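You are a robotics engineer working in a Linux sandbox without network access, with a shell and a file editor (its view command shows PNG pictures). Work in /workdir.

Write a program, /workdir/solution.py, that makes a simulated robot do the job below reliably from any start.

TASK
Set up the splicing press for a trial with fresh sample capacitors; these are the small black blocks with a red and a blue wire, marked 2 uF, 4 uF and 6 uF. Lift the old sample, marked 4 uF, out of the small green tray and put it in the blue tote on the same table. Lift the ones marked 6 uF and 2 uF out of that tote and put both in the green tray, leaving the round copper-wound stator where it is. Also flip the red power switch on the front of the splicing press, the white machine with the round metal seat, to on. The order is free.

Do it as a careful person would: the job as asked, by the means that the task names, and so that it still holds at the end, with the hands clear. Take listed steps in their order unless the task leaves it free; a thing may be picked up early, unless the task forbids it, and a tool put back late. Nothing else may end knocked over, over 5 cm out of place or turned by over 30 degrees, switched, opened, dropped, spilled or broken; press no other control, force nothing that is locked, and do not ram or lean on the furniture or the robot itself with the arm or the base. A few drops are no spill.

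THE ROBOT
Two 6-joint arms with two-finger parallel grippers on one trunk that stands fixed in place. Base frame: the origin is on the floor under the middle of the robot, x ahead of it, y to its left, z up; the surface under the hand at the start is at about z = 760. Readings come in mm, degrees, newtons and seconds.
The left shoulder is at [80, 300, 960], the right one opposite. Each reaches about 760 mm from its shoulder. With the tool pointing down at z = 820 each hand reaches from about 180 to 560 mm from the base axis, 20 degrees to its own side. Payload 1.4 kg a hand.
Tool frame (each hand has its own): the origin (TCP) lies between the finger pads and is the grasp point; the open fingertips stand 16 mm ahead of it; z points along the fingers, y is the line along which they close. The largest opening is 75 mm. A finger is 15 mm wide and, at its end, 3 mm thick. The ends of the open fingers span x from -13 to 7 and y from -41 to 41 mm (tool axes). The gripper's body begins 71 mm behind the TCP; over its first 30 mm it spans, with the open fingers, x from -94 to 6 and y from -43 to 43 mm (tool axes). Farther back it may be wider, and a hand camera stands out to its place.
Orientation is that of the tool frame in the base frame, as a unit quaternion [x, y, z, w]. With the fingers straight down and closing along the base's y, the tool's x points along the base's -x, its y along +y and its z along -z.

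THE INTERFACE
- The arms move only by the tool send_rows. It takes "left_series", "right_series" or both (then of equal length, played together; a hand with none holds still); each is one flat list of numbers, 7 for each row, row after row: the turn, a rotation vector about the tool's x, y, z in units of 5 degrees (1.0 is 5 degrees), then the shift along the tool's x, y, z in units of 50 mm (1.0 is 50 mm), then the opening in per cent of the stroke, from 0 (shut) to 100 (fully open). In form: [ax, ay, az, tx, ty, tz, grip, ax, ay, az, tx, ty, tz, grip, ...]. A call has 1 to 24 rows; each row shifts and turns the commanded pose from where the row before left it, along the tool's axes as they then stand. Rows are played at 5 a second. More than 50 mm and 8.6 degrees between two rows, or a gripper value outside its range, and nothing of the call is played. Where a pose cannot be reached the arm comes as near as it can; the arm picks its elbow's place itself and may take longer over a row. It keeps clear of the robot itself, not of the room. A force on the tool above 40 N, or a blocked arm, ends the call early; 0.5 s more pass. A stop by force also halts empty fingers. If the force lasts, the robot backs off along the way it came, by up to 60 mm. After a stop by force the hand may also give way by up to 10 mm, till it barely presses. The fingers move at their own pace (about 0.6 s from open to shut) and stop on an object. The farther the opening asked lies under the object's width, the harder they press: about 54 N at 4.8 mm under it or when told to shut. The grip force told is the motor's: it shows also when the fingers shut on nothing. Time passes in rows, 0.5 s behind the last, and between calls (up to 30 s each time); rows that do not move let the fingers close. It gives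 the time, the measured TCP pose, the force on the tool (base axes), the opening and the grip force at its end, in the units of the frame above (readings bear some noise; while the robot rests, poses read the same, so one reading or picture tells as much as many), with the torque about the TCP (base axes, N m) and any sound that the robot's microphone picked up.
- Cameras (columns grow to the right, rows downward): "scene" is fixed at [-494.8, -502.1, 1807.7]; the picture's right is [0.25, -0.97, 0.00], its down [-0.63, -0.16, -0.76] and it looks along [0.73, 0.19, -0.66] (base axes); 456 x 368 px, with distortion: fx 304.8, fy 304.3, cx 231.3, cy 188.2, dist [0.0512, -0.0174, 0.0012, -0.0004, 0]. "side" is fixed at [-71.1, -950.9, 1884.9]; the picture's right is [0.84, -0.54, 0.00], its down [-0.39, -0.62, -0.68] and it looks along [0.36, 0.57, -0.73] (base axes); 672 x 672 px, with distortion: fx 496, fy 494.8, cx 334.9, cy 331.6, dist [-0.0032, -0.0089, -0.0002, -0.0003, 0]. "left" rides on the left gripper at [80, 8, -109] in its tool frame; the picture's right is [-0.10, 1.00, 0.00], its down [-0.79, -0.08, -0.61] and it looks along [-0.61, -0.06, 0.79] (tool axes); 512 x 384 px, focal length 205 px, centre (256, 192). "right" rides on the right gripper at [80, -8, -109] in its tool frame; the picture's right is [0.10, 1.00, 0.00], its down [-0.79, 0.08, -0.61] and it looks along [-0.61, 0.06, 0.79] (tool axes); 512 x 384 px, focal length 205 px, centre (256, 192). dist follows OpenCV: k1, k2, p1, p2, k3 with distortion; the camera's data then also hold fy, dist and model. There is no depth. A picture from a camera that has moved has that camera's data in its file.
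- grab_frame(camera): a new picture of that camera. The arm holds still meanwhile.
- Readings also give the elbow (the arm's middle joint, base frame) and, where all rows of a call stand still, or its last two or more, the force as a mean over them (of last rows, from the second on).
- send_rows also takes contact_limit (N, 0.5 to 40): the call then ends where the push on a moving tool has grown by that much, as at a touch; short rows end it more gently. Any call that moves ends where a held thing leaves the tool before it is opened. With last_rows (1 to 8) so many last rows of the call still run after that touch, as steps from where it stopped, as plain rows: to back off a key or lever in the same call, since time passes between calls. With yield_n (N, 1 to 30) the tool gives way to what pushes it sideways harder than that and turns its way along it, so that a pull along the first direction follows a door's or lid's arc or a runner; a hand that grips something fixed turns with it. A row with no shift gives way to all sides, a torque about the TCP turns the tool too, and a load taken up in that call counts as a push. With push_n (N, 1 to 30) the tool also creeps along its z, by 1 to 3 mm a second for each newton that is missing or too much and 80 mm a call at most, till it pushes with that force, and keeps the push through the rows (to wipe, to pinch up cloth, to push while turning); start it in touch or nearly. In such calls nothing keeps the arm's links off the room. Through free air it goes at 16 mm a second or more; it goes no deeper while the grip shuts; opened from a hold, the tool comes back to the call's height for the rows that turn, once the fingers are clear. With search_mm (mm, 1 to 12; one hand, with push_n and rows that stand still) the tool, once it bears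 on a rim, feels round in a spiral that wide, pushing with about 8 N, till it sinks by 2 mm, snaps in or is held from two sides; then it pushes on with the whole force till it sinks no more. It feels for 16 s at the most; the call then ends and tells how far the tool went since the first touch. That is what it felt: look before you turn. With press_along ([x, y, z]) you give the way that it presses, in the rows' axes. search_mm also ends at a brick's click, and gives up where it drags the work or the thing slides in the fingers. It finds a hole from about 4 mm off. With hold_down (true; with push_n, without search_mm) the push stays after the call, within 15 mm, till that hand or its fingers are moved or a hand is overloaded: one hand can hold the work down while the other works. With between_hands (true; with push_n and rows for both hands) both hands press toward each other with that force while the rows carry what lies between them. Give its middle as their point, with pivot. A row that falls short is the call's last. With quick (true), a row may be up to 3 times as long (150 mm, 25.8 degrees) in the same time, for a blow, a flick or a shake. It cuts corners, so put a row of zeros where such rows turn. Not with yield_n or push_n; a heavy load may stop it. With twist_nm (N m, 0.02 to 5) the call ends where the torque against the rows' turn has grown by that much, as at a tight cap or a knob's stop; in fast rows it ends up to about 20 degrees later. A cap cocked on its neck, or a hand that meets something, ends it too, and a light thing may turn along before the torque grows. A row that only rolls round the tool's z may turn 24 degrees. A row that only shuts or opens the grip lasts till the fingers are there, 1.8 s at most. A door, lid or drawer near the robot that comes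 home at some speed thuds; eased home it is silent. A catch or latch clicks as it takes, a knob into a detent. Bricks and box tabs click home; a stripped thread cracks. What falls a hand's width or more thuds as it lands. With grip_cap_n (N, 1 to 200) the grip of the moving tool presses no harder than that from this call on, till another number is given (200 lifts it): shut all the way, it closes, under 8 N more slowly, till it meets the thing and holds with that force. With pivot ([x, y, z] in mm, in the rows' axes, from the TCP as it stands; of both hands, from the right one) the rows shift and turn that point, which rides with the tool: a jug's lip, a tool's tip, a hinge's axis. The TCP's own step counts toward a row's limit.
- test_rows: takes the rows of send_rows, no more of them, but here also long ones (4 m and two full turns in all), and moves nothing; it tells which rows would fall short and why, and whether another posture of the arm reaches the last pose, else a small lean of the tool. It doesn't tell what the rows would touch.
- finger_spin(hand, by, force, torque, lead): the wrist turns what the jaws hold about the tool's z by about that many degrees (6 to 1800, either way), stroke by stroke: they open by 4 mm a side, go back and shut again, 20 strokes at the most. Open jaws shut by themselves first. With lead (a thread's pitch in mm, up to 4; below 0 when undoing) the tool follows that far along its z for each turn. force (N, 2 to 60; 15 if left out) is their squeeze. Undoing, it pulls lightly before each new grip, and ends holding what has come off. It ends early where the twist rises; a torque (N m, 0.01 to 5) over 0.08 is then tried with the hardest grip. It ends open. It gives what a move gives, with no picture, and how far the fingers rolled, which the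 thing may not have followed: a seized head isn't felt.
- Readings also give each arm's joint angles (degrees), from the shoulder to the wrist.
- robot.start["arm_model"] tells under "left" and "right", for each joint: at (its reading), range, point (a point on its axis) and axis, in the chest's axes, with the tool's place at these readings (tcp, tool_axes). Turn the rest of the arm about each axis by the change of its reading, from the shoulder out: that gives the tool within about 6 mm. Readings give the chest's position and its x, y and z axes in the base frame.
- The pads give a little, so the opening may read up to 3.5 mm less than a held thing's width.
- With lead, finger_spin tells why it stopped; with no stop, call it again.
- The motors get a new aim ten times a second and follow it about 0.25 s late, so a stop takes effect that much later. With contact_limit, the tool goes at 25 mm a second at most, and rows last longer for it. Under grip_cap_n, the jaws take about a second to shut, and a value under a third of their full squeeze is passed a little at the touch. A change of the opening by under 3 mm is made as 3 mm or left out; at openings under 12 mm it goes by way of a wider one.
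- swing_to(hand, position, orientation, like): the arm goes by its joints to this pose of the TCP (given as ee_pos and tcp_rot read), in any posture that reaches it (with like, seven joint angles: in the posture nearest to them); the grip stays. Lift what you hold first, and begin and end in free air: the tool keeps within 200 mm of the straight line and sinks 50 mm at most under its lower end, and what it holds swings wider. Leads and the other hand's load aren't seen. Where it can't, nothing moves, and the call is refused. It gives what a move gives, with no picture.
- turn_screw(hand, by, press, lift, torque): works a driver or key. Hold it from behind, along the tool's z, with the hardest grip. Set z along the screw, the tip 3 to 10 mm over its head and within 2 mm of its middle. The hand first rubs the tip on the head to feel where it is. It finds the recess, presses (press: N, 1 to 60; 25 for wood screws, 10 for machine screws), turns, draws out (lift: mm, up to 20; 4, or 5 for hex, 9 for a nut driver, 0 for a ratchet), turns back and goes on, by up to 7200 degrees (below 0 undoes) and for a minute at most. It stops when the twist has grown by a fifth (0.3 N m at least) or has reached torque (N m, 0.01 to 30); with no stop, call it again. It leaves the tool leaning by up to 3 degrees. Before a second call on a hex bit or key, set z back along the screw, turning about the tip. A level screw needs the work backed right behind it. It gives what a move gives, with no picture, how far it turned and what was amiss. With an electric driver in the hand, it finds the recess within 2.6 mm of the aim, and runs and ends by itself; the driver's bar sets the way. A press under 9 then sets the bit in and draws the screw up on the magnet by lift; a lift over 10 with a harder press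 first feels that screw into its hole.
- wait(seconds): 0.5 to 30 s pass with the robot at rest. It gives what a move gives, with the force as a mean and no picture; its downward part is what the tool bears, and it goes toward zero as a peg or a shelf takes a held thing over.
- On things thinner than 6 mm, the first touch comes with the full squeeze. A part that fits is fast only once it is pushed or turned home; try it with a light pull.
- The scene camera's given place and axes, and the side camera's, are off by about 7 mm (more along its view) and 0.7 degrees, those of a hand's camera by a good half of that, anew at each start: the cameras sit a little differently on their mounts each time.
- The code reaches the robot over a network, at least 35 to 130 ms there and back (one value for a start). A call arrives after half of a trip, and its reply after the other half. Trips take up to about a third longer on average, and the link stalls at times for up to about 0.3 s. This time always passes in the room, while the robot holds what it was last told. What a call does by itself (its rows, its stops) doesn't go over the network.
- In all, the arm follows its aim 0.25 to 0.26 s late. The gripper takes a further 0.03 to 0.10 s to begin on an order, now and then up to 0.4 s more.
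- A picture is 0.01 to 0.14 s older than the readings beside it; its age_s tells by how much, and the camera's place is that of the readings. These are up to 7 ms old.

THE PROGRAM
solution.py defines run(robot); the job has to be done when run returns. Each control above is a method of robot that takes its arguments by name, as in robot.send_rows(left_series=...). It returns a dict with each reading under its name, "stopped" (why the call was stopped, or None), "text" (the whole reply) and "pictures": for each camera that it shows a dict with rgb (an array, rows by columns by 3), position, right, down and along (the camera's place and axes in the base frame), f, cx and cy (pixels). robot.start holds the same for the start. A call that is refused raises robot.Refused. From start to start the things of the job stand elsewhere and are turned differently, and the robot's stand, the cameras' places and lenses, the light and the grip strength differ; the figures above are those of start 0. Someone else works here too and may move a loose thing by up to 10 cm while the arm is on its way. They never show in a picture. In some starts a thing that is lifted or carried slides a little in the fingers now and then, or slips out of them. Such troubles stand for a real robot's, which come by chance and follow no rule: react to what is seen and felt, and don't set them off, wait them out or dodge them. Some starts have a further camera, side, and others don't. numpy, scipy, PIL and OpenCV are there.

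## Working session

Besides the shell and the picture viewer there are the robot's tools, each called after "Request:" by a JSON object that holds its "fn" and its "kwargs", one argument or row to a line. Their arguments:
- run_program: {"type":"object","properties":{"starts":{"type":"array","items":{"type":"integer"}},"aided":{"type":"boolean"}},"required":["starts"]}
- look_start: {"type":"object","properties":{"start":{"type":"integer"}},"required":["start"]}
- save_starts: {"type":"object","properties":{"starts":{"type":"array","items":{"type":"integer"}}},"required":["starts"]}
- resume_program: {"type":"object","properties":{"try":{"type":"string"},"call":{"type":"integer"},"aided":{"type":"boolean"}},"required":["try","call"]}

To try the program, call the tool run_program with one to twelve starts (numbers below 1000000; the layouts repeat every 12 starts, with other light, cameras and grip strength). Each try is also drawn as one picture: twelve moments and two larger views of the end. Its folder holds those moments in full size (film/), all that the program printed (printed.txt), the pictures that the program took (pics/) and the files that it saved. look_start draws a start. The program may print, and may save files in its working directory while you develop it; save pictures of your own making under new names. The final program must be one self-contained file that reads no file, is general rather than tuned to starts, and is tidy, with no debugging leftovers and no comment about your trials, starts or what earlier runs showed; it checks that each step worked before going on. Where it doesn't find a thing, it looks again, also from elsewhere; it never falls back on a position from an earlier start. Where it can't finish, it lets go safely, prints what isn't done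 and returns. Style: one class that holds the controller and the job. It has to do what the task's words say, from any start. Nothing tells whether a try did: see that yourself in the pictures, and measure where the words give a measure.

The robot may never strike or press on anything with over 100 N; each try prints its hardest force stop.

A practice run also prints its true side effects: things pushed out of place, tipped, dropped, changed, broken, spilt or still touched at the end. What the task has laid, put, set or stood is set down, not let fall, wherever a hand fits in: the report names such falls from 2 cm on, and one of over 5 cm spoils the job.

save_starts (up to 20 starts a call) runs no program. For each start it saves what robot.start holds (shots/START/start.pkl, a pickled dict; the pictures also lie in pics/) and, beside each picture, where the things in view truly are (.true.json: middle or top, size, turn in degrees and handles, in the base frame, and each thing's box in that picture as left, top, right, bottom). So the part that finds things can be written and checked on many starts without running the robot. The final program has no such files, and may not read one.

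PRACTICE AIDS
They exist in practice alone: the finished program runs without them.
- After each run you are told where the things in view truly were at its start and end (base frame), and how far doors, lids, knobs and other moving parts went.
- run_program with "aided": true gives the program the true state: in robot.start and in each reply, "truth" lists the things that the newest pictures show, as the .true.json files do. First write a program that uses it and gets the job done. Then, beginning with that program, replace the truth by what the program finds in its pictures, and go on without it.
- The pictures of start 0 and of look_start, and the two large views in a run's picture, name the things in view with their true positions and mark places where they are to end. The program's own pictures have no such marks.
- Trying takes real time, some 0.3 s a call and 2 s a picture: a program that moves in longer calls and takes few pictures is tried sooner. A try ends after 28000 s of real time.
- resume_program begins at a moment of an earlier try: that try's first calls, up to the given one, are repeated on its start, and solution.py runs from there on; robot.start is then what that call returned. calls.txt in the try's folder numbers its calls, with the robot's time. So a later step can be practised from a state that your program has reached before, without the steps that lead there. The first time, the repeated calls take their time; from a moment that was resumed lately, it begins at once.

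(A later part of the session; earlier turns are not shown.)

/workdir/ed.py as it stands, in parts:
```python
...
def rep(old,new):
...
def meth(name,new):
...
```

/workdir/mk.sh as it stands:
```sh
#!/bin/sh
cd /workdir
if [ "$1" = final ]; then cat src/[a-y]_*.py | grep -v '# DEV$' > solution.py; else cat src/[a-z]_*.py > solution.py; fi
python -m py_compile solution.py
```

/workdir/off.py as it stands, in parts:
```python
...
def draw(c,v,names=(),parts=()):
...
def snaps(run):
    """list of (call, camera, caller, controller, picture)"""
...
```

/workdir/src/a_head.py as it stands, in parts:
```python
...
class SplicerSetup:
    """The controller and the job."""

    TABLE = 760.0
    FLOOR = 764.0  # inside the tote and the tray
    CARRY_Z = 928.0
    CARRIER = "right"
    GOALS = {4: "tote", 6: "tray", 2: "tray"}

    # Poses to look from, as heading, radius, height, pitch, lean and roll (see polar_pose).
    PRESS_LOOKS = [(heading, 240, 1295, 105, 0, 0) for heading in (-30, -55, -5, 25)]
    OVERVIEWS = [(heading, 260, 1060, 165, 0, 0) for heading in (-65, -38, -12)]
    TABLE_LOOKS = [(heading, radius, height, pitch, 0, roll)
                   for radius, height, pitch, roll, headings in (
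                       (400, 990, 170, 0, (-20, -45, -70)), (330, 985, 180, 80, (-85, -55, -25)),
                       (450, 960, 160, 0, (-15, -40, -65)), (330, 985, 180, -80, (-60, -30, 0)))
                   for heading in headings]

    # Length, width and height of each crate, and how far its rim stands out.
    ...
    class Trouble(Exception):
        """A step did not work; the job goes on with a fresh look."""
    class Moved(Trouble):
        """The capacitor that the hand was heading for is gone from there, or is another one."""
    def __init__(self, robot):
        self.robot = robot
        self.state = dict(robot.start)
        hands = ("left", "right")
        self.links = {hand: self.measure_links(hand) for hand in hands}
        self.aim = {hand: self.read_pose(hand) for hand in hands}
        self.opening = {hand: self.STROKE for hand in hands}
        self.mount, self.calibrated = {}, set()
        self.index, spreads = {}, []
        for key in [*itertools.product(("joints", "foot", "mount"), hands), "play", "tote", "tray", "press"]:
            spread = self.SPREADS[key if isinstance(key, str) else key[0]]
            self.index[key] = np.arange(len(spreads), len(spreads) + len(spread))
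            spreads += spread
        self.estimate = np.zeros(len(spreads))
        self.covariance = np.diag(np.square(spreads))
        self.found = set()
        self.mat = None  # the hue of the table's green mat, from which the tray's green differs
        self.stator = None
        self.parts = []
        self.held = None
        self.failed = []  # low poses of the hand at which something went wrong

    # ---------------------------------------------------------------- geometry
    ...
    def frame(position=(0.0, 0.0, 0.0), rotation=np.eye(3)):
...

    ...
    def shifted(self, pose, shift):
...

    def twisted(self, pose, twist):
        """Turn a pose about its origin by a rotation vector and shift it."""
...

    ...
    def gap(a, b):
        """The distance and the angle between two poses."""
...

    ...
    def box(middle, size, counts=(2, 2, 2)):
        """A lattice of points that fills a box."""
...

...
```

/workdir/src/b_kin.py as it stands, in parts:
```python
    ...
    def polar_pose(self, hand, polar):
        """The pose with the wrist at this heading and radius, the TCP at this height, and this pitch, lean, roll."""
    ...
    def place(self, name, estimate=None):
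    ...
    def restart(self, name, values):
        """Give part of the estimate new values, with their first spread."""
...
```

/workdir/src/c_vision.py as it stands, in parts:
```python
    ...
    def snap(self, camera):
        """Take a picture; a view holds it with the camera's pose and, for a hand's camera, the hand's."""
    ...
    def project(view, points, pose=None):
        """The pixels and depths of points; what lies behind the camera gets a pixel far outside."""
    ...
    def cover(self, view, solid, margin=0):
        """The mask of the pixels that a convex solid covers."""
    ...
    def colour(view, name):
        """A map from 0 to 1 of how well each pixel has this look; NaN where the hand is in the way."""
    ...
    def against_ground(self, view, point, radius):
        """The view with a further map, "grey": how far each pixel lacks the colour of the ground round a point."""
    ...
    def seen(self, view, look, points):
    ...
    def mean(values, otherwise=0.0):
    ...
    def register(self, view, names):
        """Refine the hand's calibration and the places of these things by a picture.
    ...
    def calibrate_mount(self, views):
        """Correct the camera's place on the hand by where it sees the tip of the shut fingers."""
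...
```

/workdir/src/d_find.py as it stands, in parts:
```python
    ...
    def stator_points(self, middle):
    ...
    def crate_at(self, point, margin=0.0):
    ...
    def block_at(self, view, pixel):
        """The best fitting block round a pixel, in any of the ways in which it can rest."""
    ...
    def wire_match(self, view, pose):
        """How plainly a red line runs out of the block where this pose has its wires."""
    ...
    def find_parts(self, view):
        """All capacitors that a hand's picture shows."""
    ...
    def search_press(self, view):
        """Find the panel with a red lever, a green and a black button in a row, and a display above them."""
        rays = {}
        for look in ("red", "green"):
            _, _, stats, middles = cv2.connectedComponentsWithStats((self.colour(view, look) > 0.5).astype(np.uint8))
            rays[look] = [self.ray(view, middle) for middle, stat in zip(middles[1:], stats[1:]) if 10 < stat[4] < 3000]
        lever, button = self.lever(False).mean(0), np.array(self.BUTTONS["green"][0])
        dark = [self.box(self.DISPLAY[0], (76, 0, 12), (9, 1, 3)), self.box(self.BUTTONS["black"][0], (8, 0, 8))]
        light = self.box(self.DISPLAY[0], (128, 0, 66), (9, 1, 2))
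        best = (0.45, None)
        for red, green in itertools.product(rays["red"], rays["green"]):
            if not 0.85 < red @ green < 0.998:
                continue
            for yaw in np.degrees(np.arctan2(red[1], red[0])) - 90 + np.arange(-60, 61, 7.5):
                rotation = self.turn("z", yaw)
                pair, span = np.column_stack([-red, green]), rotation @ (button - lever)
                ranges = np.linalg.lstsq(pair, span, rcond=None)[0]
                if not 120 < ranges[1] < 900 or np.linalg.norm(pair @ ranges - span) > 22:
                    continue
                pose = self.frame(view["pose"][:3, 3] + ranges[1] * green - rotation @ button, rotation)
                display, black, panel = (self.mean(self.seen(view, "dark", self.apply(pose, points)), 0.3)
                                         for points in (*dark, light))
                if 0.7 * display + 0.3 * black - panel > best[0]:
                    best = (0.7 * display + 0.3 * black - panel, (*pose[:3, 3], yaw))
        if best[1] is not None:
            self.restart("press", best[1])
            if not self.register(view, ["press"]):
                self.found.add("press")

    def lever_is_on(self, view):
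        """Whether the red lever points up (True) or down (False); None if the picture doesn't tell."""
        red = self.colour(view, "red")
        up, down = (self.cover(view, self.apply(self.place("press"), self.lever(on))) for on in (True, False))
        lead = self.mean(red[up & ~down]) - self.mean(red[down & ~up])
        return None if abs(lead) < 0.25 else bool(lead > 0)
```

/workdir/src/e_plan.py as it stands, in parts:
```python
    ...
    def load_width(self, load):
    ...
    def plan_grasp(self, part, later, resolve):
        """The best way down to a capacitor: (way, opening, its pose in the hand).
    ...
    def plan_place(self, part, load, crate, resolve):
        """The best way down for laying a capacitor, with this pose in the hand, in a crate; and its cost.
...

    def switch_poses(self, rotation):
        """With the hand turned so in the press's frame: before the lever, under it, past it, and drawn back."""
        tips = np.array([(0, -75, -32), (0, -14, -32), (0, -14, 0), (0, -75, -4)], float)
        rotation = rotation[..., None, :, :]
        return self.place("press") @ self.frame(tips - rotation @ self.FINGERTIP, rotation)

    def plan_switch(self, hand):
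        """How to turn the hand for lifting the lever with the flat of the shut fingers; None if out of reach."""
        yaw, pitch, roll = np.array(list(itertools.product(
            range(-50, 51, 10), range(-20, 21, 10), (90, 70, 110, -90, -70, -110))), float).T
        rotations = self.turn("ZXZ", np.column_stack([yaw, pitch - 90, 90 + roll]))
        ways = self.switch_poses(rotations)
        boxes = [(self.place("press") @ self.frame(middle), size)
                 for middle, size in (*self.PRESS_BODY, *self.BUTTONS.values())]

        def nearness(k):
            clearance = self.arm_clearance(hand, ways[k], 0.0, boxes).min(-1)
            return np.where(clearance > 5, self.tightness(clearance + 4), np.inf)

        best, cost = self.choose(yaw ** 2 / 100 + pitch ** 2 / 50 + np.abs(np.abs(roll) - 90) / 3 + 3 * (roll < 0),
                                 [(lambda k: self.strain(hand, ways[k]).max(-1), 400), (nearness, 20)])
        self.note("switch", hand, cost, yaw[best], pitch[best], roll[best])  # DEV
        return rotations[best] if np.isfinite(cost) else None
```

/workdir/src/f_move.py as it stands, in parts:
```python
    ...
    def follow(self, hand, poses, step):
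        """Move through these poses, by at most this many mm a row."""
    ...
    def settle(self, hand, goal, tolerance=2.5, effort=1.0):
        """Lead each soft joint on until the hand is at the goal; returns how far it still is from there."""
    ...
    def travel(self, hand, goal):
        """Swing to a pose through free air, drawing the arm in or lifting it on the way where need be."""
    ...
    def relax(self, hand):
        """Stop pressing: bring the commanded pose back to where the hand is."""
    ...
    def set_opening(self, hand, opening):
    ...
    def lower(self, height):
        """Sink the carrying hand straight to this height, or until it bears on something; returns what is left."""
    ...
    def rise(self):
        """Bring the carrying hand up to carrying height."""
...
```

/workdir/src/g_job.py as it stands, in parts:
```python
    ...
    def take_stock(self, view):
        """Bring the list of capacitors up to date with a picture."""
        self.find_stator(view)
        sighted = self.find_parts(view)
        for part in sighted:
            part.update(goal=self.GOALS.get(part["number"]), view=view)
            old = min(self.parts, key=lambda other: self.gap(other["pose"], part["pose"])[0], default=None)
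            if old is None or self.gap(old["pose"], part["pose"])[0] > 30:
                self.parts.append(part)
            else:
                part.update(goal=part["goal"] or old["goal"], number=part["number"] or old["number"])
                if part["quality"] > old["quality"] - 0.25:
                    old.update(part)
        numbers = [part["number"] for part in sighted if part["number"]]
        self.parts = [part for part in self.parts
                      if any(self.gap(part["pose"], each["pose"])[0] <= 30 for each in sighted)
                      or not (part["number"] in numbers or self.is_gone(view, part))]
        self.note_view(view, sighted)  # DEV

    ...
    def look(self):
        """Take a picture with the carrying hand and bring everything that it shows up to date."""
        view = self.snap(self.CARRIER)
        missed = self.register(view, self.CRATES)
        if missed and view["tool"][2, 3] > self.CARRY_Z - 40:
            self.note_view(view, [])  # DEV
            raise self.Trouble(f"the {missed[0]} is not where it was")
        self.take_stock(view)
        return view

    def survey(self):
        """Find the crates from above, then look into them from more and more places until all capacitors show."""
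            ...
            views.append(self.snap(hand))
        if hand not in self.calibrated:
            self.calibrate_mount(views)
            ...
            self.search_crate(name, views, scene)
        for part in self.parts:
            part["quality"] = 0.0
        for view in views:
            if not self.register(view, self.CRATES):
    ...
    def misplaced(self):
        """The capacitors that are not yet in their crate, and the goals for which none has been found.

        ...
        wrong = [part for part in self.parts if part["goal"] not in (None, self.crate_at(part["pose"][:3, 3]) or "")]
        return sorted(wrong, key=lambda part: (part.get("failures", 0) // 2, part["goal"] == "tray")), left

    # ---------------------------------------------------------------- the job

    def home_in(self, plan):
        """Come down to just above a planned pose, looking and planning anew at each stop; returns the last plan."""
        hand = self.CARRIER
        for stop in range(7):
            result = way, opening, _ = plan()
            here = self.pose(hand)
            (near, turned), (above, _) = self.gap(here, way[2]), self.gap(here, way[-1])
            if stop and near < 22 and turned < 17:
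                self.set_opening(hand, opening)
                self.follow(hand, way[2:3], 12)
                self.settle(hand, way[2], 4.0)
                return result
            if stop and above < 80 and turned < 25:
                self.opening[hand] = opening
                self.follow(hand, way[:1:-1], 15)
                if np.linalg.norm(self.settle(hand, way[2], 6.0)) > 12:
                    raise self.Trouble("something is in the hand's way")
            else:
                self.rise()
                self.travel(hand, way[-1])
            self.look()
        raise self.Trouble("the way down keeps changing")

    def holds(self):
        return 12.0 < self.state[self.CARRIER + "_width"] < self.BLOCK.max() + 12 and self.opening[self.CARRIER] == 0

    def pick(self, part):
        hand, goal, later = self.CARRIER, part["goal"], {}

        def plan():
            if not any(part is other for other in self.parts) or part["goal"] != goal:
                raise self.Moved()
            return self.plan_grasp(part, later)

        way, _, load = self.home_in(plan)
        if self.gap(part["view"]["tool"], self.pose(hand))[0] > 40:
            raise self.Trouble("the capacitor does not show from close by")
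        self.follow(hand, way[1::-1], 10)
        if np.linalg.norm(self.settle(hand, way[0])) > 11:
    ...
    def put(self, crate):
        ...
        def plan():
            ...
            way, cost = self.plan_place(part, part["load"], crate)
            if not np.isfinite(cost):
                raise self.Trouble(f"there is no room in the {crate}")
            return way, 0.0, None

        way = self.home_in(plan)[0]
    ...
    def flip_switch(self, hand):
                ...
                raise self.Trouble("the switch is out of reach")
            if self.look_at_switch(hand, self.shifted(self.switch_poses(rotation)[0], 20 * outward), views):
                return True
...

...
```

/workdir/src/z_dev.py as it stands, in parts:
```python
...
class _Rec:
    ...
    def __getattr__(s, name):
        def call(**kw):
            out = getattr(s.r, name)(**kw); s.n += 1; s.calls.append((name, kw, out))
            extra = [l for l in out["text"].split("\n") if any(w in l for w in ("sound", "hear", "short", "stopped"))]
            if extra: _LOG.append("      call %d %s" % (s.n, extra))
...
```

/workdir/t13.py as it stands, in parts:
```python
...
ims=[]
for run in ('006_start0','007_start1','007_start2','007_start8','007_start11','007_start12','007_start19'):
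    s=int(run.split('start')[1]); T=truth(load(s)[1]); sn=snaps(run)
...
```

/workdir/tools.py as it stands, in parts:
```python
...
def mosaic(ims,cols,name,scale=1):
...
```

View /workdir/v/a.png

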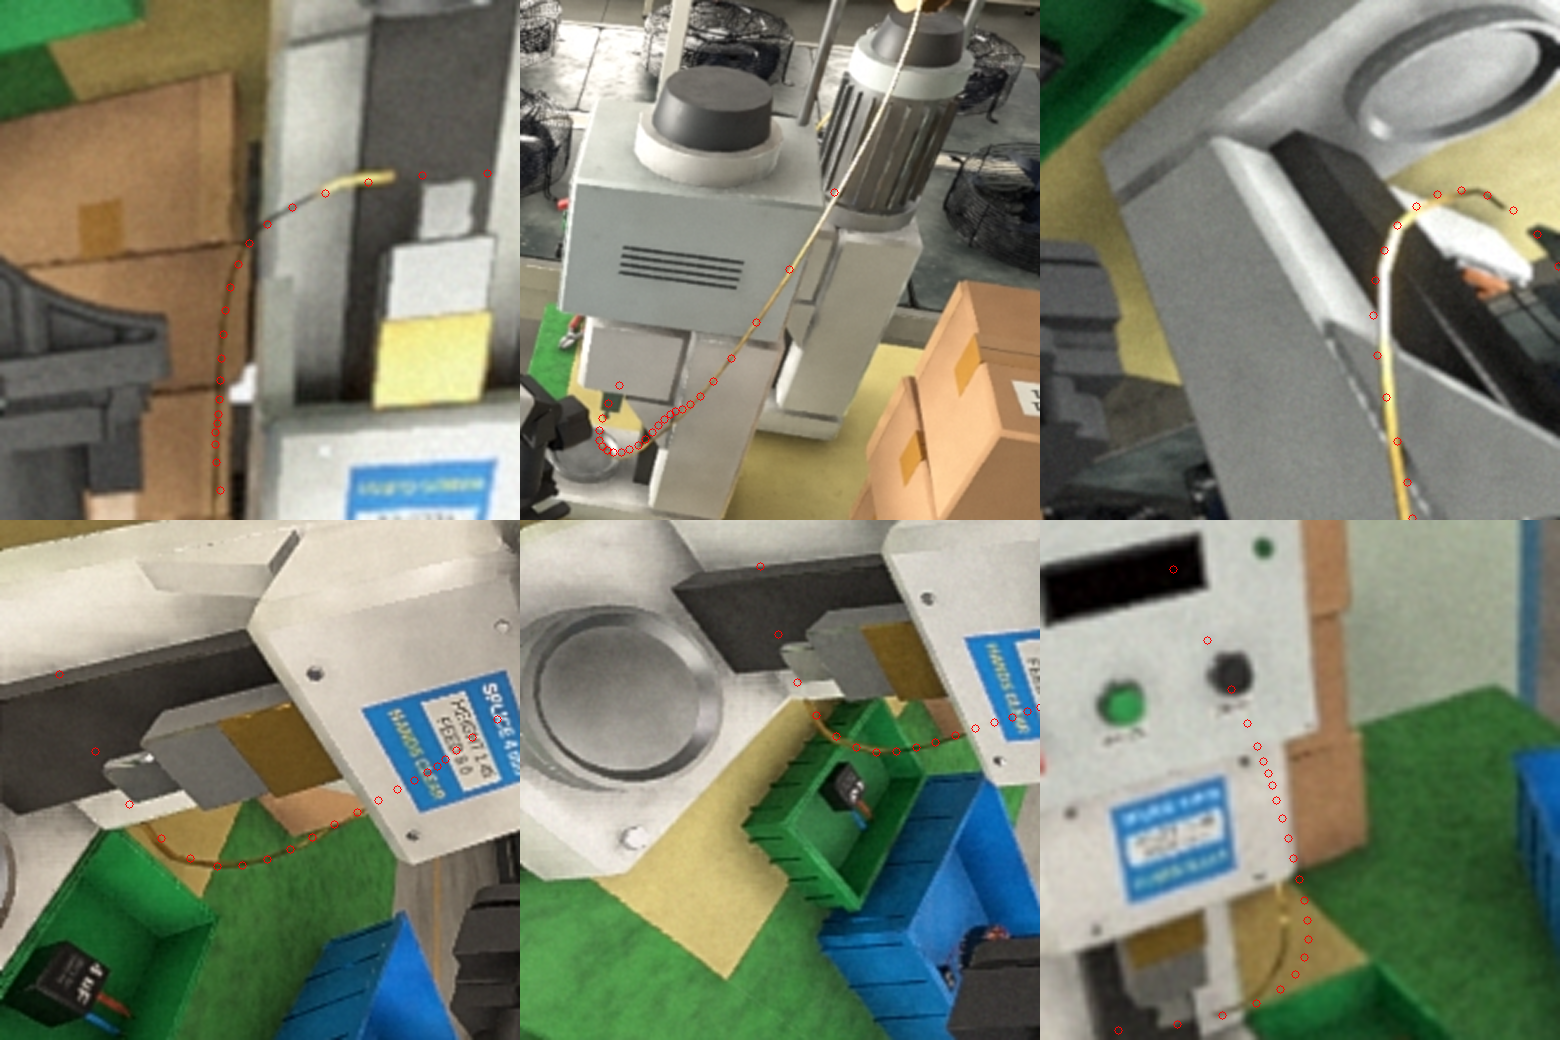

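```bash
cd /workdir && sed -i "s/'006_start0',//" t13.py && rm v/a.png && python t13.py
```

```text
007_start1 [-9.7  0.1 -0.5 -0.1] tray [ 2.8 -6.8 -0.1 -0.1]
     [] {'press': [172.0, 177.0], 'tray': [0.0, 0.0], 'tote': [0.0, 0.0]} [-10.9   0.8  -0.7   0.1]
     [] {'press': [172.0, 178.0], 'tray': [38.0, 39.0], 'tote': [10.0, 16.0]} [-10.6  -4.6   1.5  -0.3]
     [] {'press': [131.0, 136.0], 'tray': [33.0, 35.0], 'tote': [5.0, 9.0]} [-11.   -5.3   2.2  -0.4]
007_start2 [-11.8   8.1   0.5   0.2] tray [-9.3 -4.6 -0.1 -0.2]
     [] {'press': [164.0, 176.0], 'tray': [0.0, 0.0], 'tote': [0.0, 0.0]} [-12.2   8.    1.3   0.3]
     [] {'press': [160.0, 169.0], 'tray': [39.0, 43.0], 'tote': [13.0, 16.0]} [-11.8  -3.2   4.   -0.5]
     [] {'press': [132.0, 136.0], 'tray': [37.0, 40.0], 'tote': [9.0, 9.0]} [-12.3  -3.6   4.5  -0.5]
007_start8 [-16.7  -8.8  -1.9  -0.1] tray [ 1.8 -8.2 -0.1 -1.7]
     [] {'press': [149.0, 160.0], 'tray': [0.0, 0.0], 'tote': [0.0, 0.0]} [-18.2  -7.4  -3.    0.1]
     [] {'press': [165.0, 185.0], 'tray': [29.0, 36.0], 'tote': [10.0, 10.0]} [-13.3  -8.    2.1  -0.1]
     [] {'press': [147.0, 161.0], 'tray': [27.0, 32.0], 'tote': [8.0, 8.0]} [-13.6  -8.7   2.8  -0.1]
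007_start11 [ -1.8 -15.6  -1.5  -0.2] tray [11.8 -6.5 -0.2 -1.4]
     [] {'press': [164.0, 171.0], 'tray': [0.0, 0.0], 'tote': [0.0, 0.0]} [ -3.4 -14.4  -1.9   0. ]
     [] {'press': [167.0, 176.0], 'tray': [35.0, 35.0], 'tote': [18.0, 18.0]} [-8.  -5.6 -1.2  0.6]
     [] {'press': [151.0, 159.0], 'tray': [33.0, 34.0], 'tote': [10.0, 10.0]} [-8.  -5.3 -2.   0.5]
007_start12 [-13.3   8.7  -2.2  -0.2] tray [-4.5 -3.3 -0.1 -1.2]
     [] {'press': [165.0, 177.0], 'tray': [0.0, 0.0], 'tote': [0.0, 0.0]} [-14.2   9.2  -2.1  -0. ]
     [] {'press': [169.0, 175.0], 'tray': [19.0, 31.0], 'tote': [10.0, 11.0]} [-4.6  3.6 -0.  -0.8]
     [] {'press': [133.0, 137.0], 'tray': [12.0, 21.0], 'tote': [7.0, 7.0]} [-5.4  3.1  0.9 -0.9]
007_start19 [ 7.9  2.3 -2.6 -0.5] tray [12.6  2.7 -0.1 -0.5]
     [] {'press': [165.0, 176.0], 'tray': [0.0, 0.0], 'tote': [0.0, 0.0]} [ 7.4  2.5 -2.6 -0.4]
     [] {'press': [140.0, 144.0], 'tray': [15.0, 18.0], 'tote': [10.0, 11.0]} [ 2.6  3.6 -3.2 -0.6]
     [] {'press': [133.0, 134.0], 'tray': [10.0, 10.0], 'tote': [9.0, 11.0]} [ 0.9  2.2 -2.7 -0.7]
```

```bash
cd /workdir && cat > t14.py <<'E'
from off import *
import sys
# all low looks: compare fresh finding with the earlier estimate
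ims=[];k=0
for run in sys.argv[1:]:
    for n,cam,who,c in snaps(run):
        if who!='look' or c.held: continue
        c.failed=[]
        v=c.snap(cam)
        if v['tool'][2,3]>880: continue
        c.register(v,c.CRATES); P=c.find_parts(v)
        old=min(c.parts,key=lambda p:c.gap(p['pose'],v['tool'])[0])
        new=min(P,key=lambda p:c.gap(p['pose'],old['pose'])[0],default=None)
        g=c.gap(new['pose'],old['pose']) if new else (999,999)
        bad=g[0]>6 or g[1]>8
        print(run,n,np.array(g),new and 'm%.2f a%.2f s%.2f %s'%(new['match'],new['agree'],new['shown'],new['marked']),'BAD'*int(bad))
        if bad and len(ims)<12 and (run,'x') not in [(r,'x') for r in [None]]:
            u=c.project(v,old['pose'][:3,3])[0].astype(int); x0,y0=np.clip(u-70,0,(512-140,384-140))
            a=draw(c,v,(),[old]); gr=c.against_ground(v,old['pose'][:3,3],42)['maps']['grey']
            gr=np.dstack([np.nan_to_num(gr,nan=.5)*255]*3).astype(np.uint8)
            for im in(a,gr): ims.append(cv2.resize(im[y0:y0+140,x0:x0+140],(350,350),interpolation=cv2.INTER_CUBIC))
mosaic(ims,4,'v/a.png')
E
python t14.py 007_start2 007_start19 007_start12 007_start1 007_start8 007_start11
```

```text
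007_start2 46 [4.4 3.8] m0.67 a0.81 s1.00 True 
007_start2 84 [2.6 0.9] m0.84 a0.92 s1.00 True 
007_start2 121 [2.5 1.8] m0.81 a0.94 s1.00 True 
007_start19 96 [1.2 0.5] m0.74 a0.90 s1.00 True 
007_start19 157 [4.4 0.8] m0.80 a0.94 s1.00 True 
007_start19 296 [65.5 69.3] m0.51 a0.59 s0.56 True BAD
007_start12 30 [ 26.  126.6] m0.60 a0.73 s0.85 False BAD
007_start12 43 [ 18.7 125.6] m0.57 a0.69 s0.88 False BAD
007_start12 58 [1.3 2.8] m0.67 a0.83 s1.00 True 
007_start1 43 [4.5 3.1] m0.71 a0.75 s1.00 True 
007_start1 69 [3.8 1.1] m0.84 a0.96 s1.00 True 
007_start1 95 [96.2 90.2] m0.67 a0.58 s0.54 False BAD
007_start1 103 [4.8 0.9] m0.77 a0.77 s0.90 True 
007_start8 32 [7.  3.4] m0.73 a0.83 s1.00 True BAD
007_start8 55 [1.9 1.3] m0.75 a0.96 s1.00 True 
007_start8 74 [4.1 0.6] m0.59 a0.75 s1.00 True 
007_start11 68 [2.  0.3] m0.81 a0.90 s1.00 True 
007_start11 91 [6.5 1.6] m0.81 a0.96 s1.00 True BAD
007_start11 112 [2.6 3.4] m0.77 a0.96 s0.94 True 
007_start11 131 [4.3 0.8] m0.74 a0.92 s1.00 True 
007_start11 143 [5.1 0.7] m0.73 a0.88 s1.00 True 
007_start11 163 [3.  2.4] m0.80 a0.92 s1.00 True 
007_start11 179 [4.5 0.6] m0.79 a0.96 s0.98 True 
```

View /workdir/v/a.png

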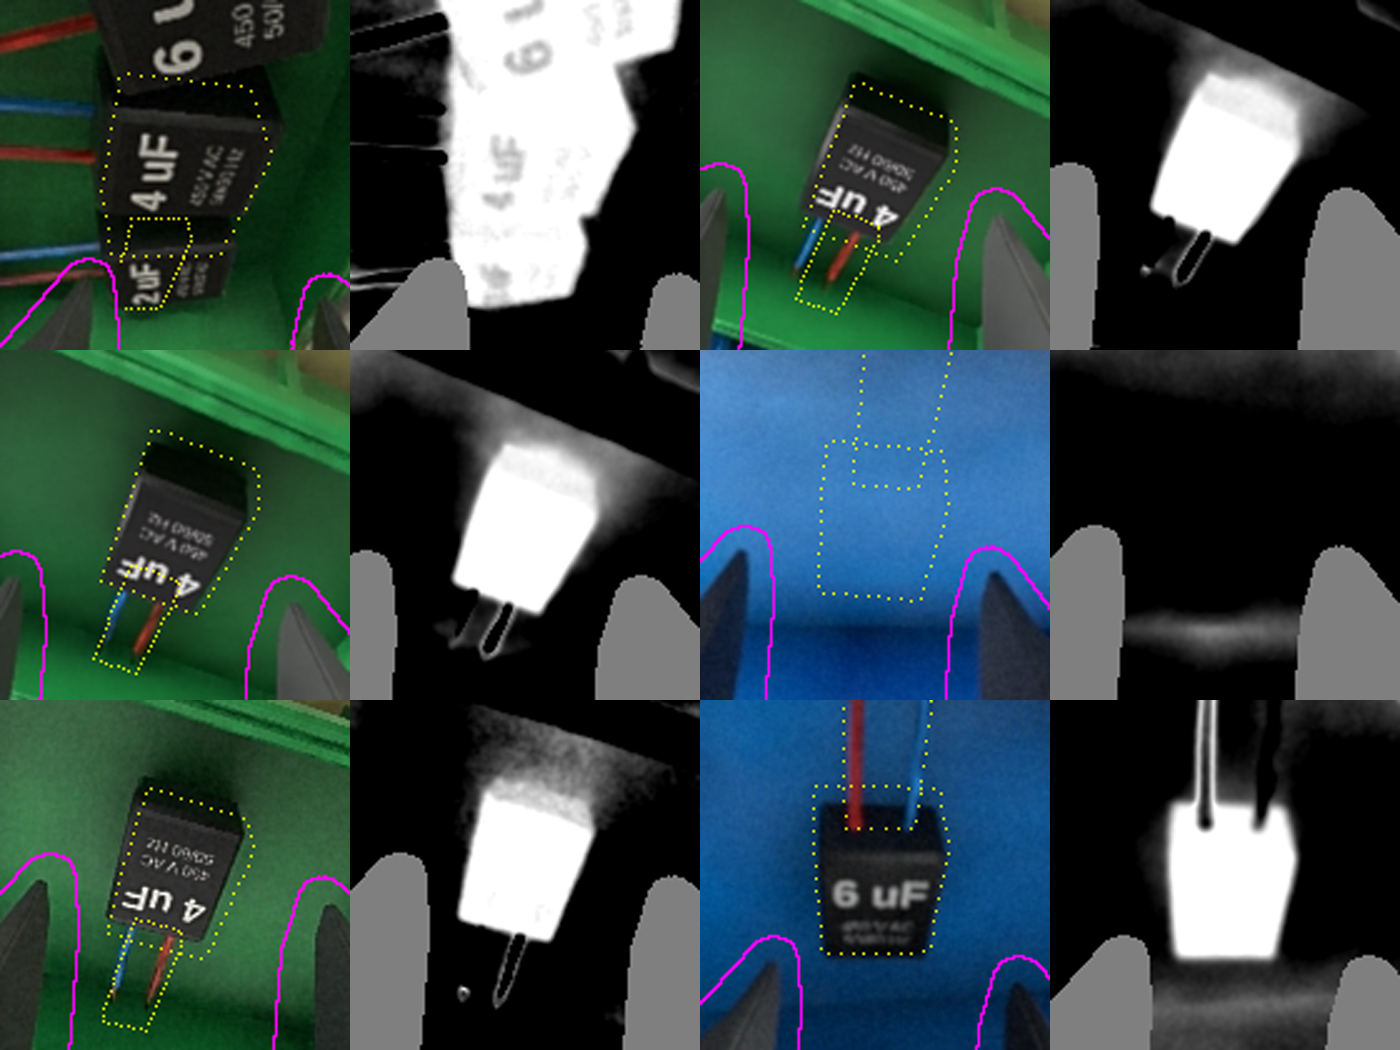

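```bash
cd /workdir && cat > e1.py <<'E'
from ed import *
meth('find_parts','''
    def black_spots(self, view):
        """Points at the height of a lying block that show as the middle of a black patch of its size."""
        eye = view["pose"][:3, 3]
        black = cv2.morphologyEx((self.colour(view, "black") > 0.5).astype(np.uint8), cv2.MORPH_CLOSE, np.ones((5, 5)))
        depth = cv2.GaussianBlur(cv2.distanceTransform(np.pad(black, 1), cv2.DIST_L2, 5)[1:-1, 1:-1], (0, 0), 2.0)
        peaks = np.argwhere((depth == cv2.dilate(depth, np.ones((13, 13)))) & (depth > 3))
        disc = self.box((0, 0, 0), (80, 80, 0), (33, 33, 1))
        disc = disc[np.linalg.norm(disc, axis=1) <= 40]
        for row, column in sorted(peaks, key=lambda peak: -depth[tuple(peak)]):
            ray = self.ray(view, (column, row))
            point = eye + ray * (eye[2] - self.FLOOR - self.BLOCK[2] / 2) / max(-ray[2], 1e-3)
            if (8 < depth[row, column] * self.project(view, point)[1] / view["f"] < 40
                    and np.linalg.norm((point - self.links[self.CARRIER]["foot"])[:2]) < 780):
                around, middle = self.against_ground(view, point, 42), point
                for _ in range(4):
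                    grey = self.seen(around, "grey", middle + disc) > 0.8
                    middle = middle + grey @ disc / max(grey.sum(), 1)
                yield middle
                if np.linalg.norm(middle - point) > 8:
                    yield point

    def find_parts(self, view):
        """All capacitors that a hand's picture shows."""
        if self.stator is not None:
            view = dict(view, maps={}, blind=view["blind"] | self.cover(view, self.stator_points(self.stator), 2))
        fits = []
        for point in [*(part["pose"][:3, 3] for part in self.parts), *self.black_spots(view)]:
            if np.isnan(self.seen(view, "black", point[None])) or any(
                    fit["marked"] and np.linalg.norm(point - fit["pose"][:3, 3]) < 28 for fit in fits):
                continue
            part = self.block_at(self.against_ground(view, point, 42), self.project(view, point)[0])
            if part is None or min(part["match"], part["agree"]) < (0.3 if part["marked"] else 0.45):
                continue
            part["wired"] = part["marked"]
            if not part["marked"]:
                ways = [part["pose"], self.twisted(part["pose"], np.array([0, 0, 180.0, 0, 0, 0]))]
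                wires = [self.wire_match(view, pose) for pose in ways]
                part.update(pose=ways[np.argmax(wires)], wired=max(wires) > 0.12)
            if part["wired"] or self.crate_at(point):
                distance = self.gap(view["pose"], part["pose"])[0]
                fits.append(dict(part, quality=part["score"] + part["shown"] + 0.3 * part["wired"] - distance / 1000))
        parts = []
        for fit in sorted(fits, key=lambda fit: (fit["marked"], fit["quality"]), reverse=True):
            if all(self.gap(fit["pose"], part["pose"])[0] > 30 for part in parts):
                parts.append(fit)
        return parts
''')
E
python e1.py; python t14.py 007_start2 007_start19 007_start12 007_start1 007_start8 007_start11; cat t2.py
```

```text
007_start2 46 [4.  3.6] m0.69 a0.85 s1.00 True 
007_start2 84 [2.3 0.9] m0.82 a0.92 s1.00 True 
007_start2 121 [2.1 1.8] m0.76 a0.96 s1.00 True 
007_start19 96 [1.2 0.8] m0.73 a0.88 s1.00 True 
007_start19 157 [3.9 0.7] m0.75 a0.94 s1.00 True 
007_start19 296 [43.3 78.5] m0.52 a0.56 s0.85 True BAD
007_start12 30 [6.8 0.7] m0.71 a0.75 s1.00 True BAD
007_start12 43 [2.  1.2] m0.70 a0.71 s1.00 True 
007_start12 58 [1.1 2.8] m0.67 a0.81 s1.00 True 
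007_start1 43 [4.  3.4] m0.73 a0.71 s1.00 True 
007_start1 69 [3.7 0.7] m0.83 a0.96 s1.00 True 
007_start1 95 [96.2 90.2] m0.67 a0.58 s0.54 False BAD
007_start1 103 [4.6 1. ] m0.77 a0.77 s0.90 True 
007_start8 32 [6.4 2.7] m0.77 a0.81 s1.00 True BAD
007_start8 55 [1.9 1.3] m0.75 a0.96 s1.00 True 
007_start8 74 [4.1 0.6] m0.58 a0.75 s1.00 True 
007_start11 68 [2.  0.3] m0.81 a0.90 s1.00 True 
007_start11 91 [6.2 1.6] m0.78 a0.96 s1.00 True BAD
007_start11 112 [2.6 3.4] m0.76 a0.96 s0.94 True 
007_start11 131 [3.8 0.2] m0.74 a0.90 s1.00 True 
007_start11 143 [4.5 0.1] m0.73 a0.88 s1.00 True 
007_start11 163 [2.9 2.5] m0.80 a0.92 s1.00 True 
007_start11 179 [4.4 0.6] m0.78 a0.96 s0.98 True 
from off import *
import collections
acc=collections.defaultdict(list); marks=collections.defaultdict(list); stat=collections.Counter()
for s in (0,1,8,11):
    c,d,t=make(s); T=truth(t); P=pics(f'003_start{s}','right')[1:]
    vs=[view(c,P[i]) for i in (4,5,6)]; c.calibrate_mount(vs)
    for n in('tote','tray'):
        c.restart(n,T[n]); c.found.add(n); i=c.index[n]; c.covariance[i,i]=[.3,.3,.1,.1]
    for i in (5,4,6,0,1,2,3,7,8,9,10,11,12,13,14,15,16,17,18,19):
        v=view(c,P[i]); m=c.register(v,c.CRATES); c.find_stator(v); ps=c.find_parts(v)
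        if m: print(s,i,m,v['tally'])
        for n in c.CRATES:
            _,so,look,cr=c.shapes(n)[0]; pts,px,nr=c.outline(v,c.apply(c.place(n),so),cr)
            off=c.edges(v,look,px,nr,3)*c.project(v,pts)[1]/205
            acc[n,'base']+=list(off[pts[:,2]<762]); acc[n,'rim']+=list(off[pts[:,2]>800 if n=='tray' else pts[:,2]>860])
        got=set()
        for p in ps:
            k=np.argmin([c.gap(p['pose'],q)[0] for q in T['caps']]); e=c.gap(p['pose'],T['caps'][k]); got.add(k)
            stat['found']+=1; stat['marked']+=p['marked']; stat['read']+=p['number'] is not None; stat['wrong']+=p['number'] not in(None,(4,6,2)[k])
            if e[0]>8 or e[1]>10: print(s,i,k,np.array(e),{a:round(float(p[a]),2) for a in('match','agree','shown','marked','wired')})
            else:
                acc['cap','pos'].append(e[0]); acc['cap','ang'].append(e[1]); g=c.against_ground(v,p['pose'][:3,3],42)
                pts,px,nr=c.outline(v,c.apply(p['pose'],c.box((0,0,0),c.BLOCK)),c.CRATES); acc['cap','off']+=list(c.edges(g,'grey',px,nr,3))
            if p['marked'] and max(p['blur'])<2.2:
                x,y=np.meshgrid(np.arange(-19,19,.1),np.arange(24,-8,-.1)); marks[k].append(c.sample(v['rgb'].min(-1).astype(np.float32),c.project(v,c.apply(p['pose'],np.stack([x,y,0*x+13],-1)))[0]))
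        for k,q in enumerate(T['caps']):
            if k not in got and len(c.outline(v,c.apply(q,c.box((0,0,0),c.BLOCK)),c.CRATES)[0])>36: print('miss',s,i,k)
        if c.stator is not None: acc['stator','e'].append(np.linalg.norm((c.stator-T['stator'])[:2]))
for k,v in acc.items(): print(k,np.round(np.nanpercentile(v,[25,50,75,100]),2).tolist())
print(stat)
ims=[]
for k in range(3):
    if not marks[k]: continue
    m=np.nanmean(marks[k],0); m=np.nan_to_num((m-m.min())/np.ptp(m)*255).astype(np.uint8); m=np.dstack([m]*3)
    for st in c.STROKES[(4,6,2)[k]]+c.STROKES['uF']: cv2.polylines(m,[((np.array(st)*(1,-1)+(19,24))*10).astype(np.int32)],False,(255,0,0))
    ims.append(m)
for h in('left','right'):
    m=np.mean([load(s)[0]['pictures'][h]['rgb'] for s in os.listdir('shots')],0)
    c,d,t=make(0); v=view(c,d['pictures'][h],h,75); m=cv2.resize(np.clip((m[140:220,190:330]-40)*2.5,0,255).astype(np.uint8),None,fx=4,fy=4)
    for sd in(-1,1):
        for u in c.project(v,c.apply(v['tool'],np.array([[6,37.5*sd,16],[6,39*sd,15],[6,47*sd,-20],[6,37.5*sd,-20]])))[0]: cv2.circle(m,tuple(((u+.5-(190,140))*4).astype(int)),2,(255,0,0),-1)
    ims.append(m)
mosaic([np.hstack(ims)],1,'v/a.png',.8)
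```

```bash
cd /workdir && cat > t15.py <<'E'
from off import *
import sys
ims=[]
for run in sys.argv[1:]:
    k=0
    for n,cam,who,c in snaps(run):
        if who!='look' or not c.held: continue
        v=c.snap(cam)
        if v['tool'][2,3]>880 or k>=4: continue
        k+=1
        v['blind'][:]=False
        a=draw(c,v,(),[dict(pose=v['tool']@c.held['load'])])[100:260,176:336]
        a=cv2.resize(a,(260,260),interpolation=cv2.INTER_CUBIC); cv2.putText(a,run[9:]+':%d'%n,(3,15),0,.5,(255,255,0)); ims.append(a)
mosaic(ims,6,'v/a.png')
E
python t15.py 007_start2 007_start19 007_start12 007_start1 007_start8 007_start11; grep -h "view.*right" runs/007*/log.txt | python -c "
import sys,re
import numpy as np
L=[]
for l in sys.stdin:
    z=float(re.search(r'\[(.*?)\]',l).group(1).split()[2]); t=eval(re.search(r'\{.*\}',l).group(0))
    for k,(a,n) in t.items():
        if n>=12: L.append((round(a/n,2),k,n,z))
print(sorted(L)[:14],len(L))"
```

```text
[(0.41, 'tote', 32, 935.4), (0.56, 'tote', 27, 932.3), (0.62, 'tray', 24, 920.1), (0.62, 'tray', 78, 821.9), (0.63, 'tray', 71, 817.4), (0.64, 'tote', 25, 832.1), (0.65, 'tote', 43, 909.0), (0.65, 'tote', 51, 830.1), (0.65, 'tray', 49, 935.4), (0.67, 'tote', 21, 832.0), (0.67, 'tray', 24, 833.0), (0.67, 'tray', 36, 1060.0), (0.68, 'tote', 57, 904.1), (0.68, 'tray', 62, 830.1)] 510
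```

View /workdir/v/a.png

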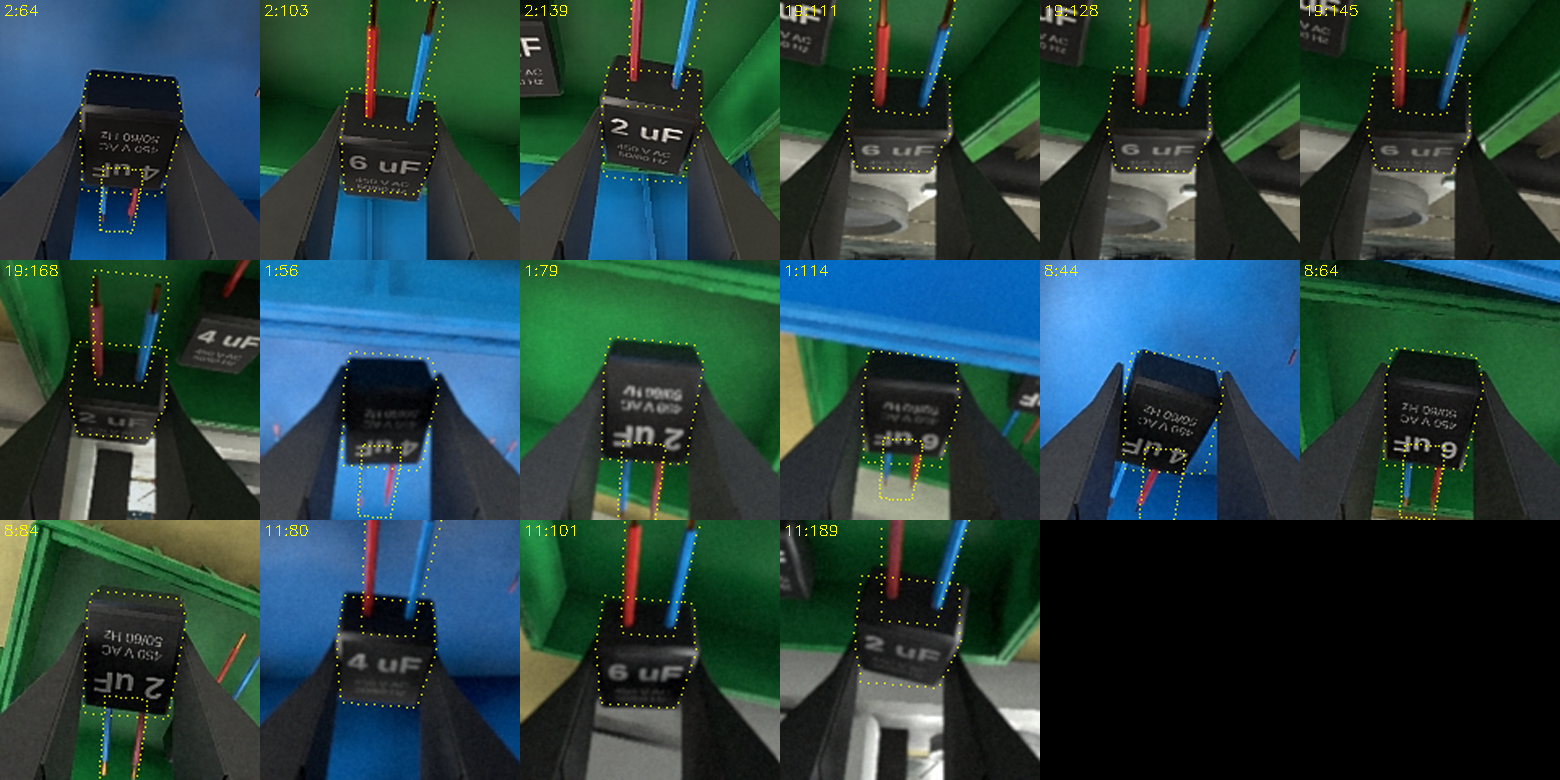

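```bash
cd /workdir && cat > e1.py <<'E'
from ed import *
meth('switch_poses','''
    def switch_poses(self, rotation):
        """With the hand turned so in the press's frame: before the lever, under it, past it, and drawn back.

        The stroke leads outward as well as up, so that friction helps the lever round and does not jam it.
        """
        tips = np.array([(0, -75, -32), (0, -10, -32), (0, -20, 1), (0, -75, -4)], float)
        rotation = rotation[..., None, :, :]
        return self.place("press") @ self.frame(tips - rotation @ self.FINGERTIP, rotation)
''')
rep('''range(-50, 51, 10), range(-20, 21, 10),''','''range(-50, 51, 10), (-4, 2, 8, 14),''')
rep('''pitch ** 2 / 50 +''','''(pitch - 8) ** 2 / 6 +''')
rep('''with the flat of the shut fingers; None if out of reach."""''','''with the flat of the shut fingers."""''')
rep('''        return rotations[best] if np.isfinite(cost) else None
''','''        if not np.isfinite(cost):
            raise self.Trouble(f"the switch is out of the {hand} hand's reach")
        return rotations[best]
''')
rep('''if missed and view["tool"][2, 3] > self.CARRY_Z - 40:''','''if missed:''')
rep('''part.update(goal=self.GOALS.get(part["number"]), view=view)''','''part["goal"] = self.GOALS.get(part["number"])''')
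rep('''        for part in self.parts:
            part["quality"] = 0.0
''','''        while self.panel_views:
            self.register(dict(self.panel_views.pop(), mat=self.mat), ["press", *self.CRATES])
        for part in self.parts:
            part["quality"] = 0.0
''')
rep('''        self.stator = None
''','''        self.panel_views = []  # they show the crates too, and so tie the press's place to theirs
        self.stator = None
''')
s=open('src/g_job.py').read()
s=s[:s.index('    # ---------------------------------------------------------------- the job')]+'''    # ---------------------------------------------------------------- the job

    def home_in(self, plan):
        """Come down to just above a planned pose, looking and planning anew at each stop; returns the last plan."""
        hand = self.CARRIER
        for stop in range(8):
            result = way, opening, _ = plan(stop)
            here = self.pose(hand)
            (near, turned), (above, _) = self.gap(here, way[2]), self.gap(here, way[-1])
            if stop and near < 22 and turned < 17:
                self.trying = way[0]
                self.set_opening(hand, opening)
                self.follow(hand, way[2:3], 12)
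                self.settle(hand, way[2], 4.0)
                return result
            if stop and above < 90 and turned < 25:
                self.trying = way[0]
                self.opening[hand] = opening
                self.follow(hand, way[-1:], 20)
                self.follow(hand, way[:1:-1], 12)
                if self.settle(hand, way[2], 6.0) > 12:
                    raise self.Trouble("something is in the hand's way")
            else:
                self.rise()
                self.travel(hand, way[-1])
            self.look()
        raise self.Trouble("the way down keeps changing")

    def holds(self):
        return 12.0 < self.state[self.CARRIER + "_width"] < self.BLOCK.max() + 12 and self.opening[self.CARRIER] == 0

    def open_fingers(self):
        self.held = None
        self.relax(self.CARRIER)
        self.set_opening(self.CARRIER, self.state[self.CARRIER + "_width"] + self.RELEASE)

    def pick(self, part):
        hand, goal, later = self.CARRIER, part["goal"], {}

        def plan(resolve):
            if not any(part is other for other in self.parts) or part["goal"] != goal:
                raise self.Moved()
            return self.plan_grasp(part, later, resolve)

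        way, _, load = self.home_in(plan)
        self.follow(hand, way[1::-1], 10)
        if self.settle(hand, way[0]) > 11:
            raise self.Trouble("the fingers do not get down beside the capacitor")
        self.set_opening(hand, 0.0)
        self.note("gripped", self.state[hand + "_width"], self.state[hand + "_grasp_force"])  # DEV
        if not -6 < self.state[hand + "_width"] - self.load_width(load) < 9:
            self.open_fingers()
            raise self.Trouble("the fingers did not close on the block")
        self.parts = [other for other in self.parts if other is not part]
        self.held, self.trying = dict(part, load=load), None
        self.follow(hand, way[1:], 12)

    def put(self, crate):
        hand, part = self.CARRIER, self.held

        def plan(resolve):
            if not self.holds():
                raise self.Trouble("the capacitor has left the fingers")
            way = self.plan_place(part, part["load"], crate, resolve)[0]
            if way is None:
                raise self.Trouble(f"there is no room in the {crate}")
            return way, 0.0, None

        way = self.home_in(plan)[0]
        low = self.shifted(way[0], (0, 0, 10))
        self.follow(hand, [way[1], low], 10)
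        self.settle(hand, low, 3.5, effort=0.7)
        if self.lower(way[0][2, 3] - 1) > 16:
            raise self.Trouble(f"the capacitor does not get down into the {crate}")
        self.parts.append(dict(part, pose=self.pose(hand) @ part["load"], quality=0.1))
        self.open_fingers()
        self.trying = None
        self.follow(hand, way[1:], 12)
        self.look()

    def exchange_samples(self):
        """Carry capacitors until a fresh survey shows each in its crate; returns whether it does.

        One that can't be laid in the tray as it is held goes back in the tote, to be gripped another way.
        """
        stale, setbacks = True, 0
        for _ in range(self.ROUNDS):
            try:
                if self.held and not self.holds():
                    self.held = None
                surveyed, stale, self.trying = stale, False, None
                if surveyed:
                    self.survey()
                if not self.held:
                    wrong, missing = self.misplaced()
                    if not wrong:
                        if surveyed and missing:
                            raise self.Trouble("a capacitor is nowhere in sight")
                        if surveyed:
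                            return True
                        stale = True
                        continue
                    self.pick(wrong[setbacks // 4 % len(wrong)])
                    setbacks = 0
                self.put(self.held["goal"] if setbacks < 3 else "tote")
                setbacks = 0
            except self.Moved:
                print("A capacitor is not as it was; choosing anew.")
            except (self.Trouble, self.robot.Refused) as trouble:
                print(f"Looking again: {trouble}.")
                self.failed += [self.trying] * (self.trying is not None)
                stale, setbacks = True, setbacks + 1
                if setbacks > self.PATIENCE:
                    break
        return False

    def clear_hand(self):
        """Set down what the carrying hand still holds, in the tote if possible, and raise the hand."""
        for step in (lambda: self.held and self.put("tote"), lambda: self.held and self.lower(self.FLOOR),
                     lambda: self.held and self.open_fingers(), self.rise):
            self.attempt(step)

    def find_press(self, hand):
        """Look round with a raised hand until the press's panel shows."""
        self.opening[hand] = 0.0
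        for polar in self.PRESS_LOOKS:
            self.travel(hand, self.polar_pose(hand, polar))
            view = self.snap(hand)
            if self.search_press(view):
                return view
        raise self.Trouble("the press's panel is not in sight")

    def look_at_switch(self, hand, rotation, distance):
        """Look at the panel from this much farther off than where the stroke begins; returns whether the lever is up."""
        self.travel(hand, self.shifted(self.switch_poses(rotation)[0], -distance * self.place("press")[:3, 1]))
        view = self.snap(hand)
        if self.register(view, ["press"]):
            raise self.Trouble("the press's panel does not show as expected")
        self.panel_views.append(view)
        self.note_view(view, [])  # DEV
        return self.lever_is_on(view)

    def flip_switch(self, hand):
        """Lift the power lever from below with the shut fingers; returns whether a picture shows it up."""
        first = self.find_press(hand)
        for effort in (1.0, 1.4, 1.8, None):
            rotation = self.plan_switch(hand)
            on = self.look_at_switch(hand, rotation, 20)
            if on or effort is None:
                return on
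            self.look_at_switch(hand, rotation, -20)
            if hand not in self.calibrated:
                self.calibrate_mount([first, *self.panel_views[-2:]])
                self.register(self.panel_views[-1], ["press"])
            _, under, past, back = self.switch_poses(rotation)
            try:
                self.follow(hand, [under], 10)
                self.settle(hand, under)
                view = self.snap(hand); self.register(view, ["press"]); self.note_view(view, [])  # DEV
                past = self.shifted(past, (0, 0, 8 * (effort - 1)))
                self.follow(hand, [past], 8)
                self.settle(hand, past, 3.5, effort)
                view = self.snap(hand); self.register(view, ["press"]); self.note_view(view, [])  # DEV
            finally:
                self.follow(hand, [back], 15)

    def switch_on(self):
        """Flip the switch with whichever hand manages it, and bring that hand back; returns whether it is on."""
        rests = {hand: self.shifted(self.pose(hand), (0, 0, 60)) for hand in self.links}
        for hand in ("left", "left", "right"):
            on = self.attempt(self.flip_switch, hand)
            for pose in (self.polar_pose(hand, self.PRESS_LOOKS[0]), rests[hand]):
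                self.attempt(self.travel, hand, pose)
            if on:
                return True
        return False

    def attempt(self, step, *arguments):
        """Run a step; if it does not work, say why and return None."""
        try:
            return step(*arguments)
        except (self.Trouble, self.robot.Refused) as trouble:
            print(f"A step did not work: {trouble}.")
            return None

    def run(self):
        switched = self.switch_on()
        exchanged = self.exchange_samples()
        self.clear_hand()
        if not switched:
            print("Not done: the press's power switch is not on.")
        if not exchanged:
            wrong, missing = self.misplaced()
            for part in wrong:
                print(f"Not done: the {part['number'] or '?'} uF capacitor is not in the {part['goal']}.")
            for goal in missing:
                print(f"Not done: a capacitor that belongs in the {goal} was not found.")
            if not wrong and not missing:
                print("Not confirmed: the last look at the capacitors did not work.")
        if switched and exchanged:
            print("Done: the samples are exchanged and the press is on.")


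def run(robot):
    SplicerSetup(robot).run()
'''
open('src/g_job.py','w').write(s)
rep('''        return sorted(wrong, key=lambda part: (part.get("failures", 0) // 2, part["goal"] == "tray")), left''','''        return sorted(wrong, key=lambda part: part["goal"] == "tray"), left''')
rep('''        self.failed = []  # low poses of the hand at which something went wrong
''','''        self.trying, self.failed = None, []  # the low pose that the hand is heading for, and those that went wrong
''')
rep('''    GOALS = {4: "tote", 6: "tray", 2: "tray"}
''','''    GOALS = {4: "tote", 6: "tray", 2: "tray"}
    ROUNDS = 36  # of picking and putting, at the most
    PATIENCE = 9  # setbacks in a row
''')
rep('''        if best[1] is not None:
            self.restart("press", best[1])
            if not self.register(view, ["press"]):
                self.found.add("press")
''','''        if best[1] is None:
            return False
        self.found.discard("press")
        self.restart("press", best[1])
        if not self.register(view, ["press"]):
            self.found.add("press")
        return "press" in self.found
''')
rep('''        """Whether the red lever points up (True) or down (False); None if the picture doesn't tell."""''','''        """Whether the picture plainly shows the red lever pointing up."""''')
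rep('''        lead = self.mean(red[up & ~down]) - self.mean(red[down & ~up])
        return None if abs(lead) < 0.25 else bool(lead > 0)''','''        return self.mean(red[up & ~down]) - self.mean(red[down & ~up]) > 0.25''')
rep('''("sound", "hear", "short", "stopped")''','''("sound", "hear", "short", "stopped", "leant")''')
E
python e1.py; ./mk.sh
```

```text
(no output)
```

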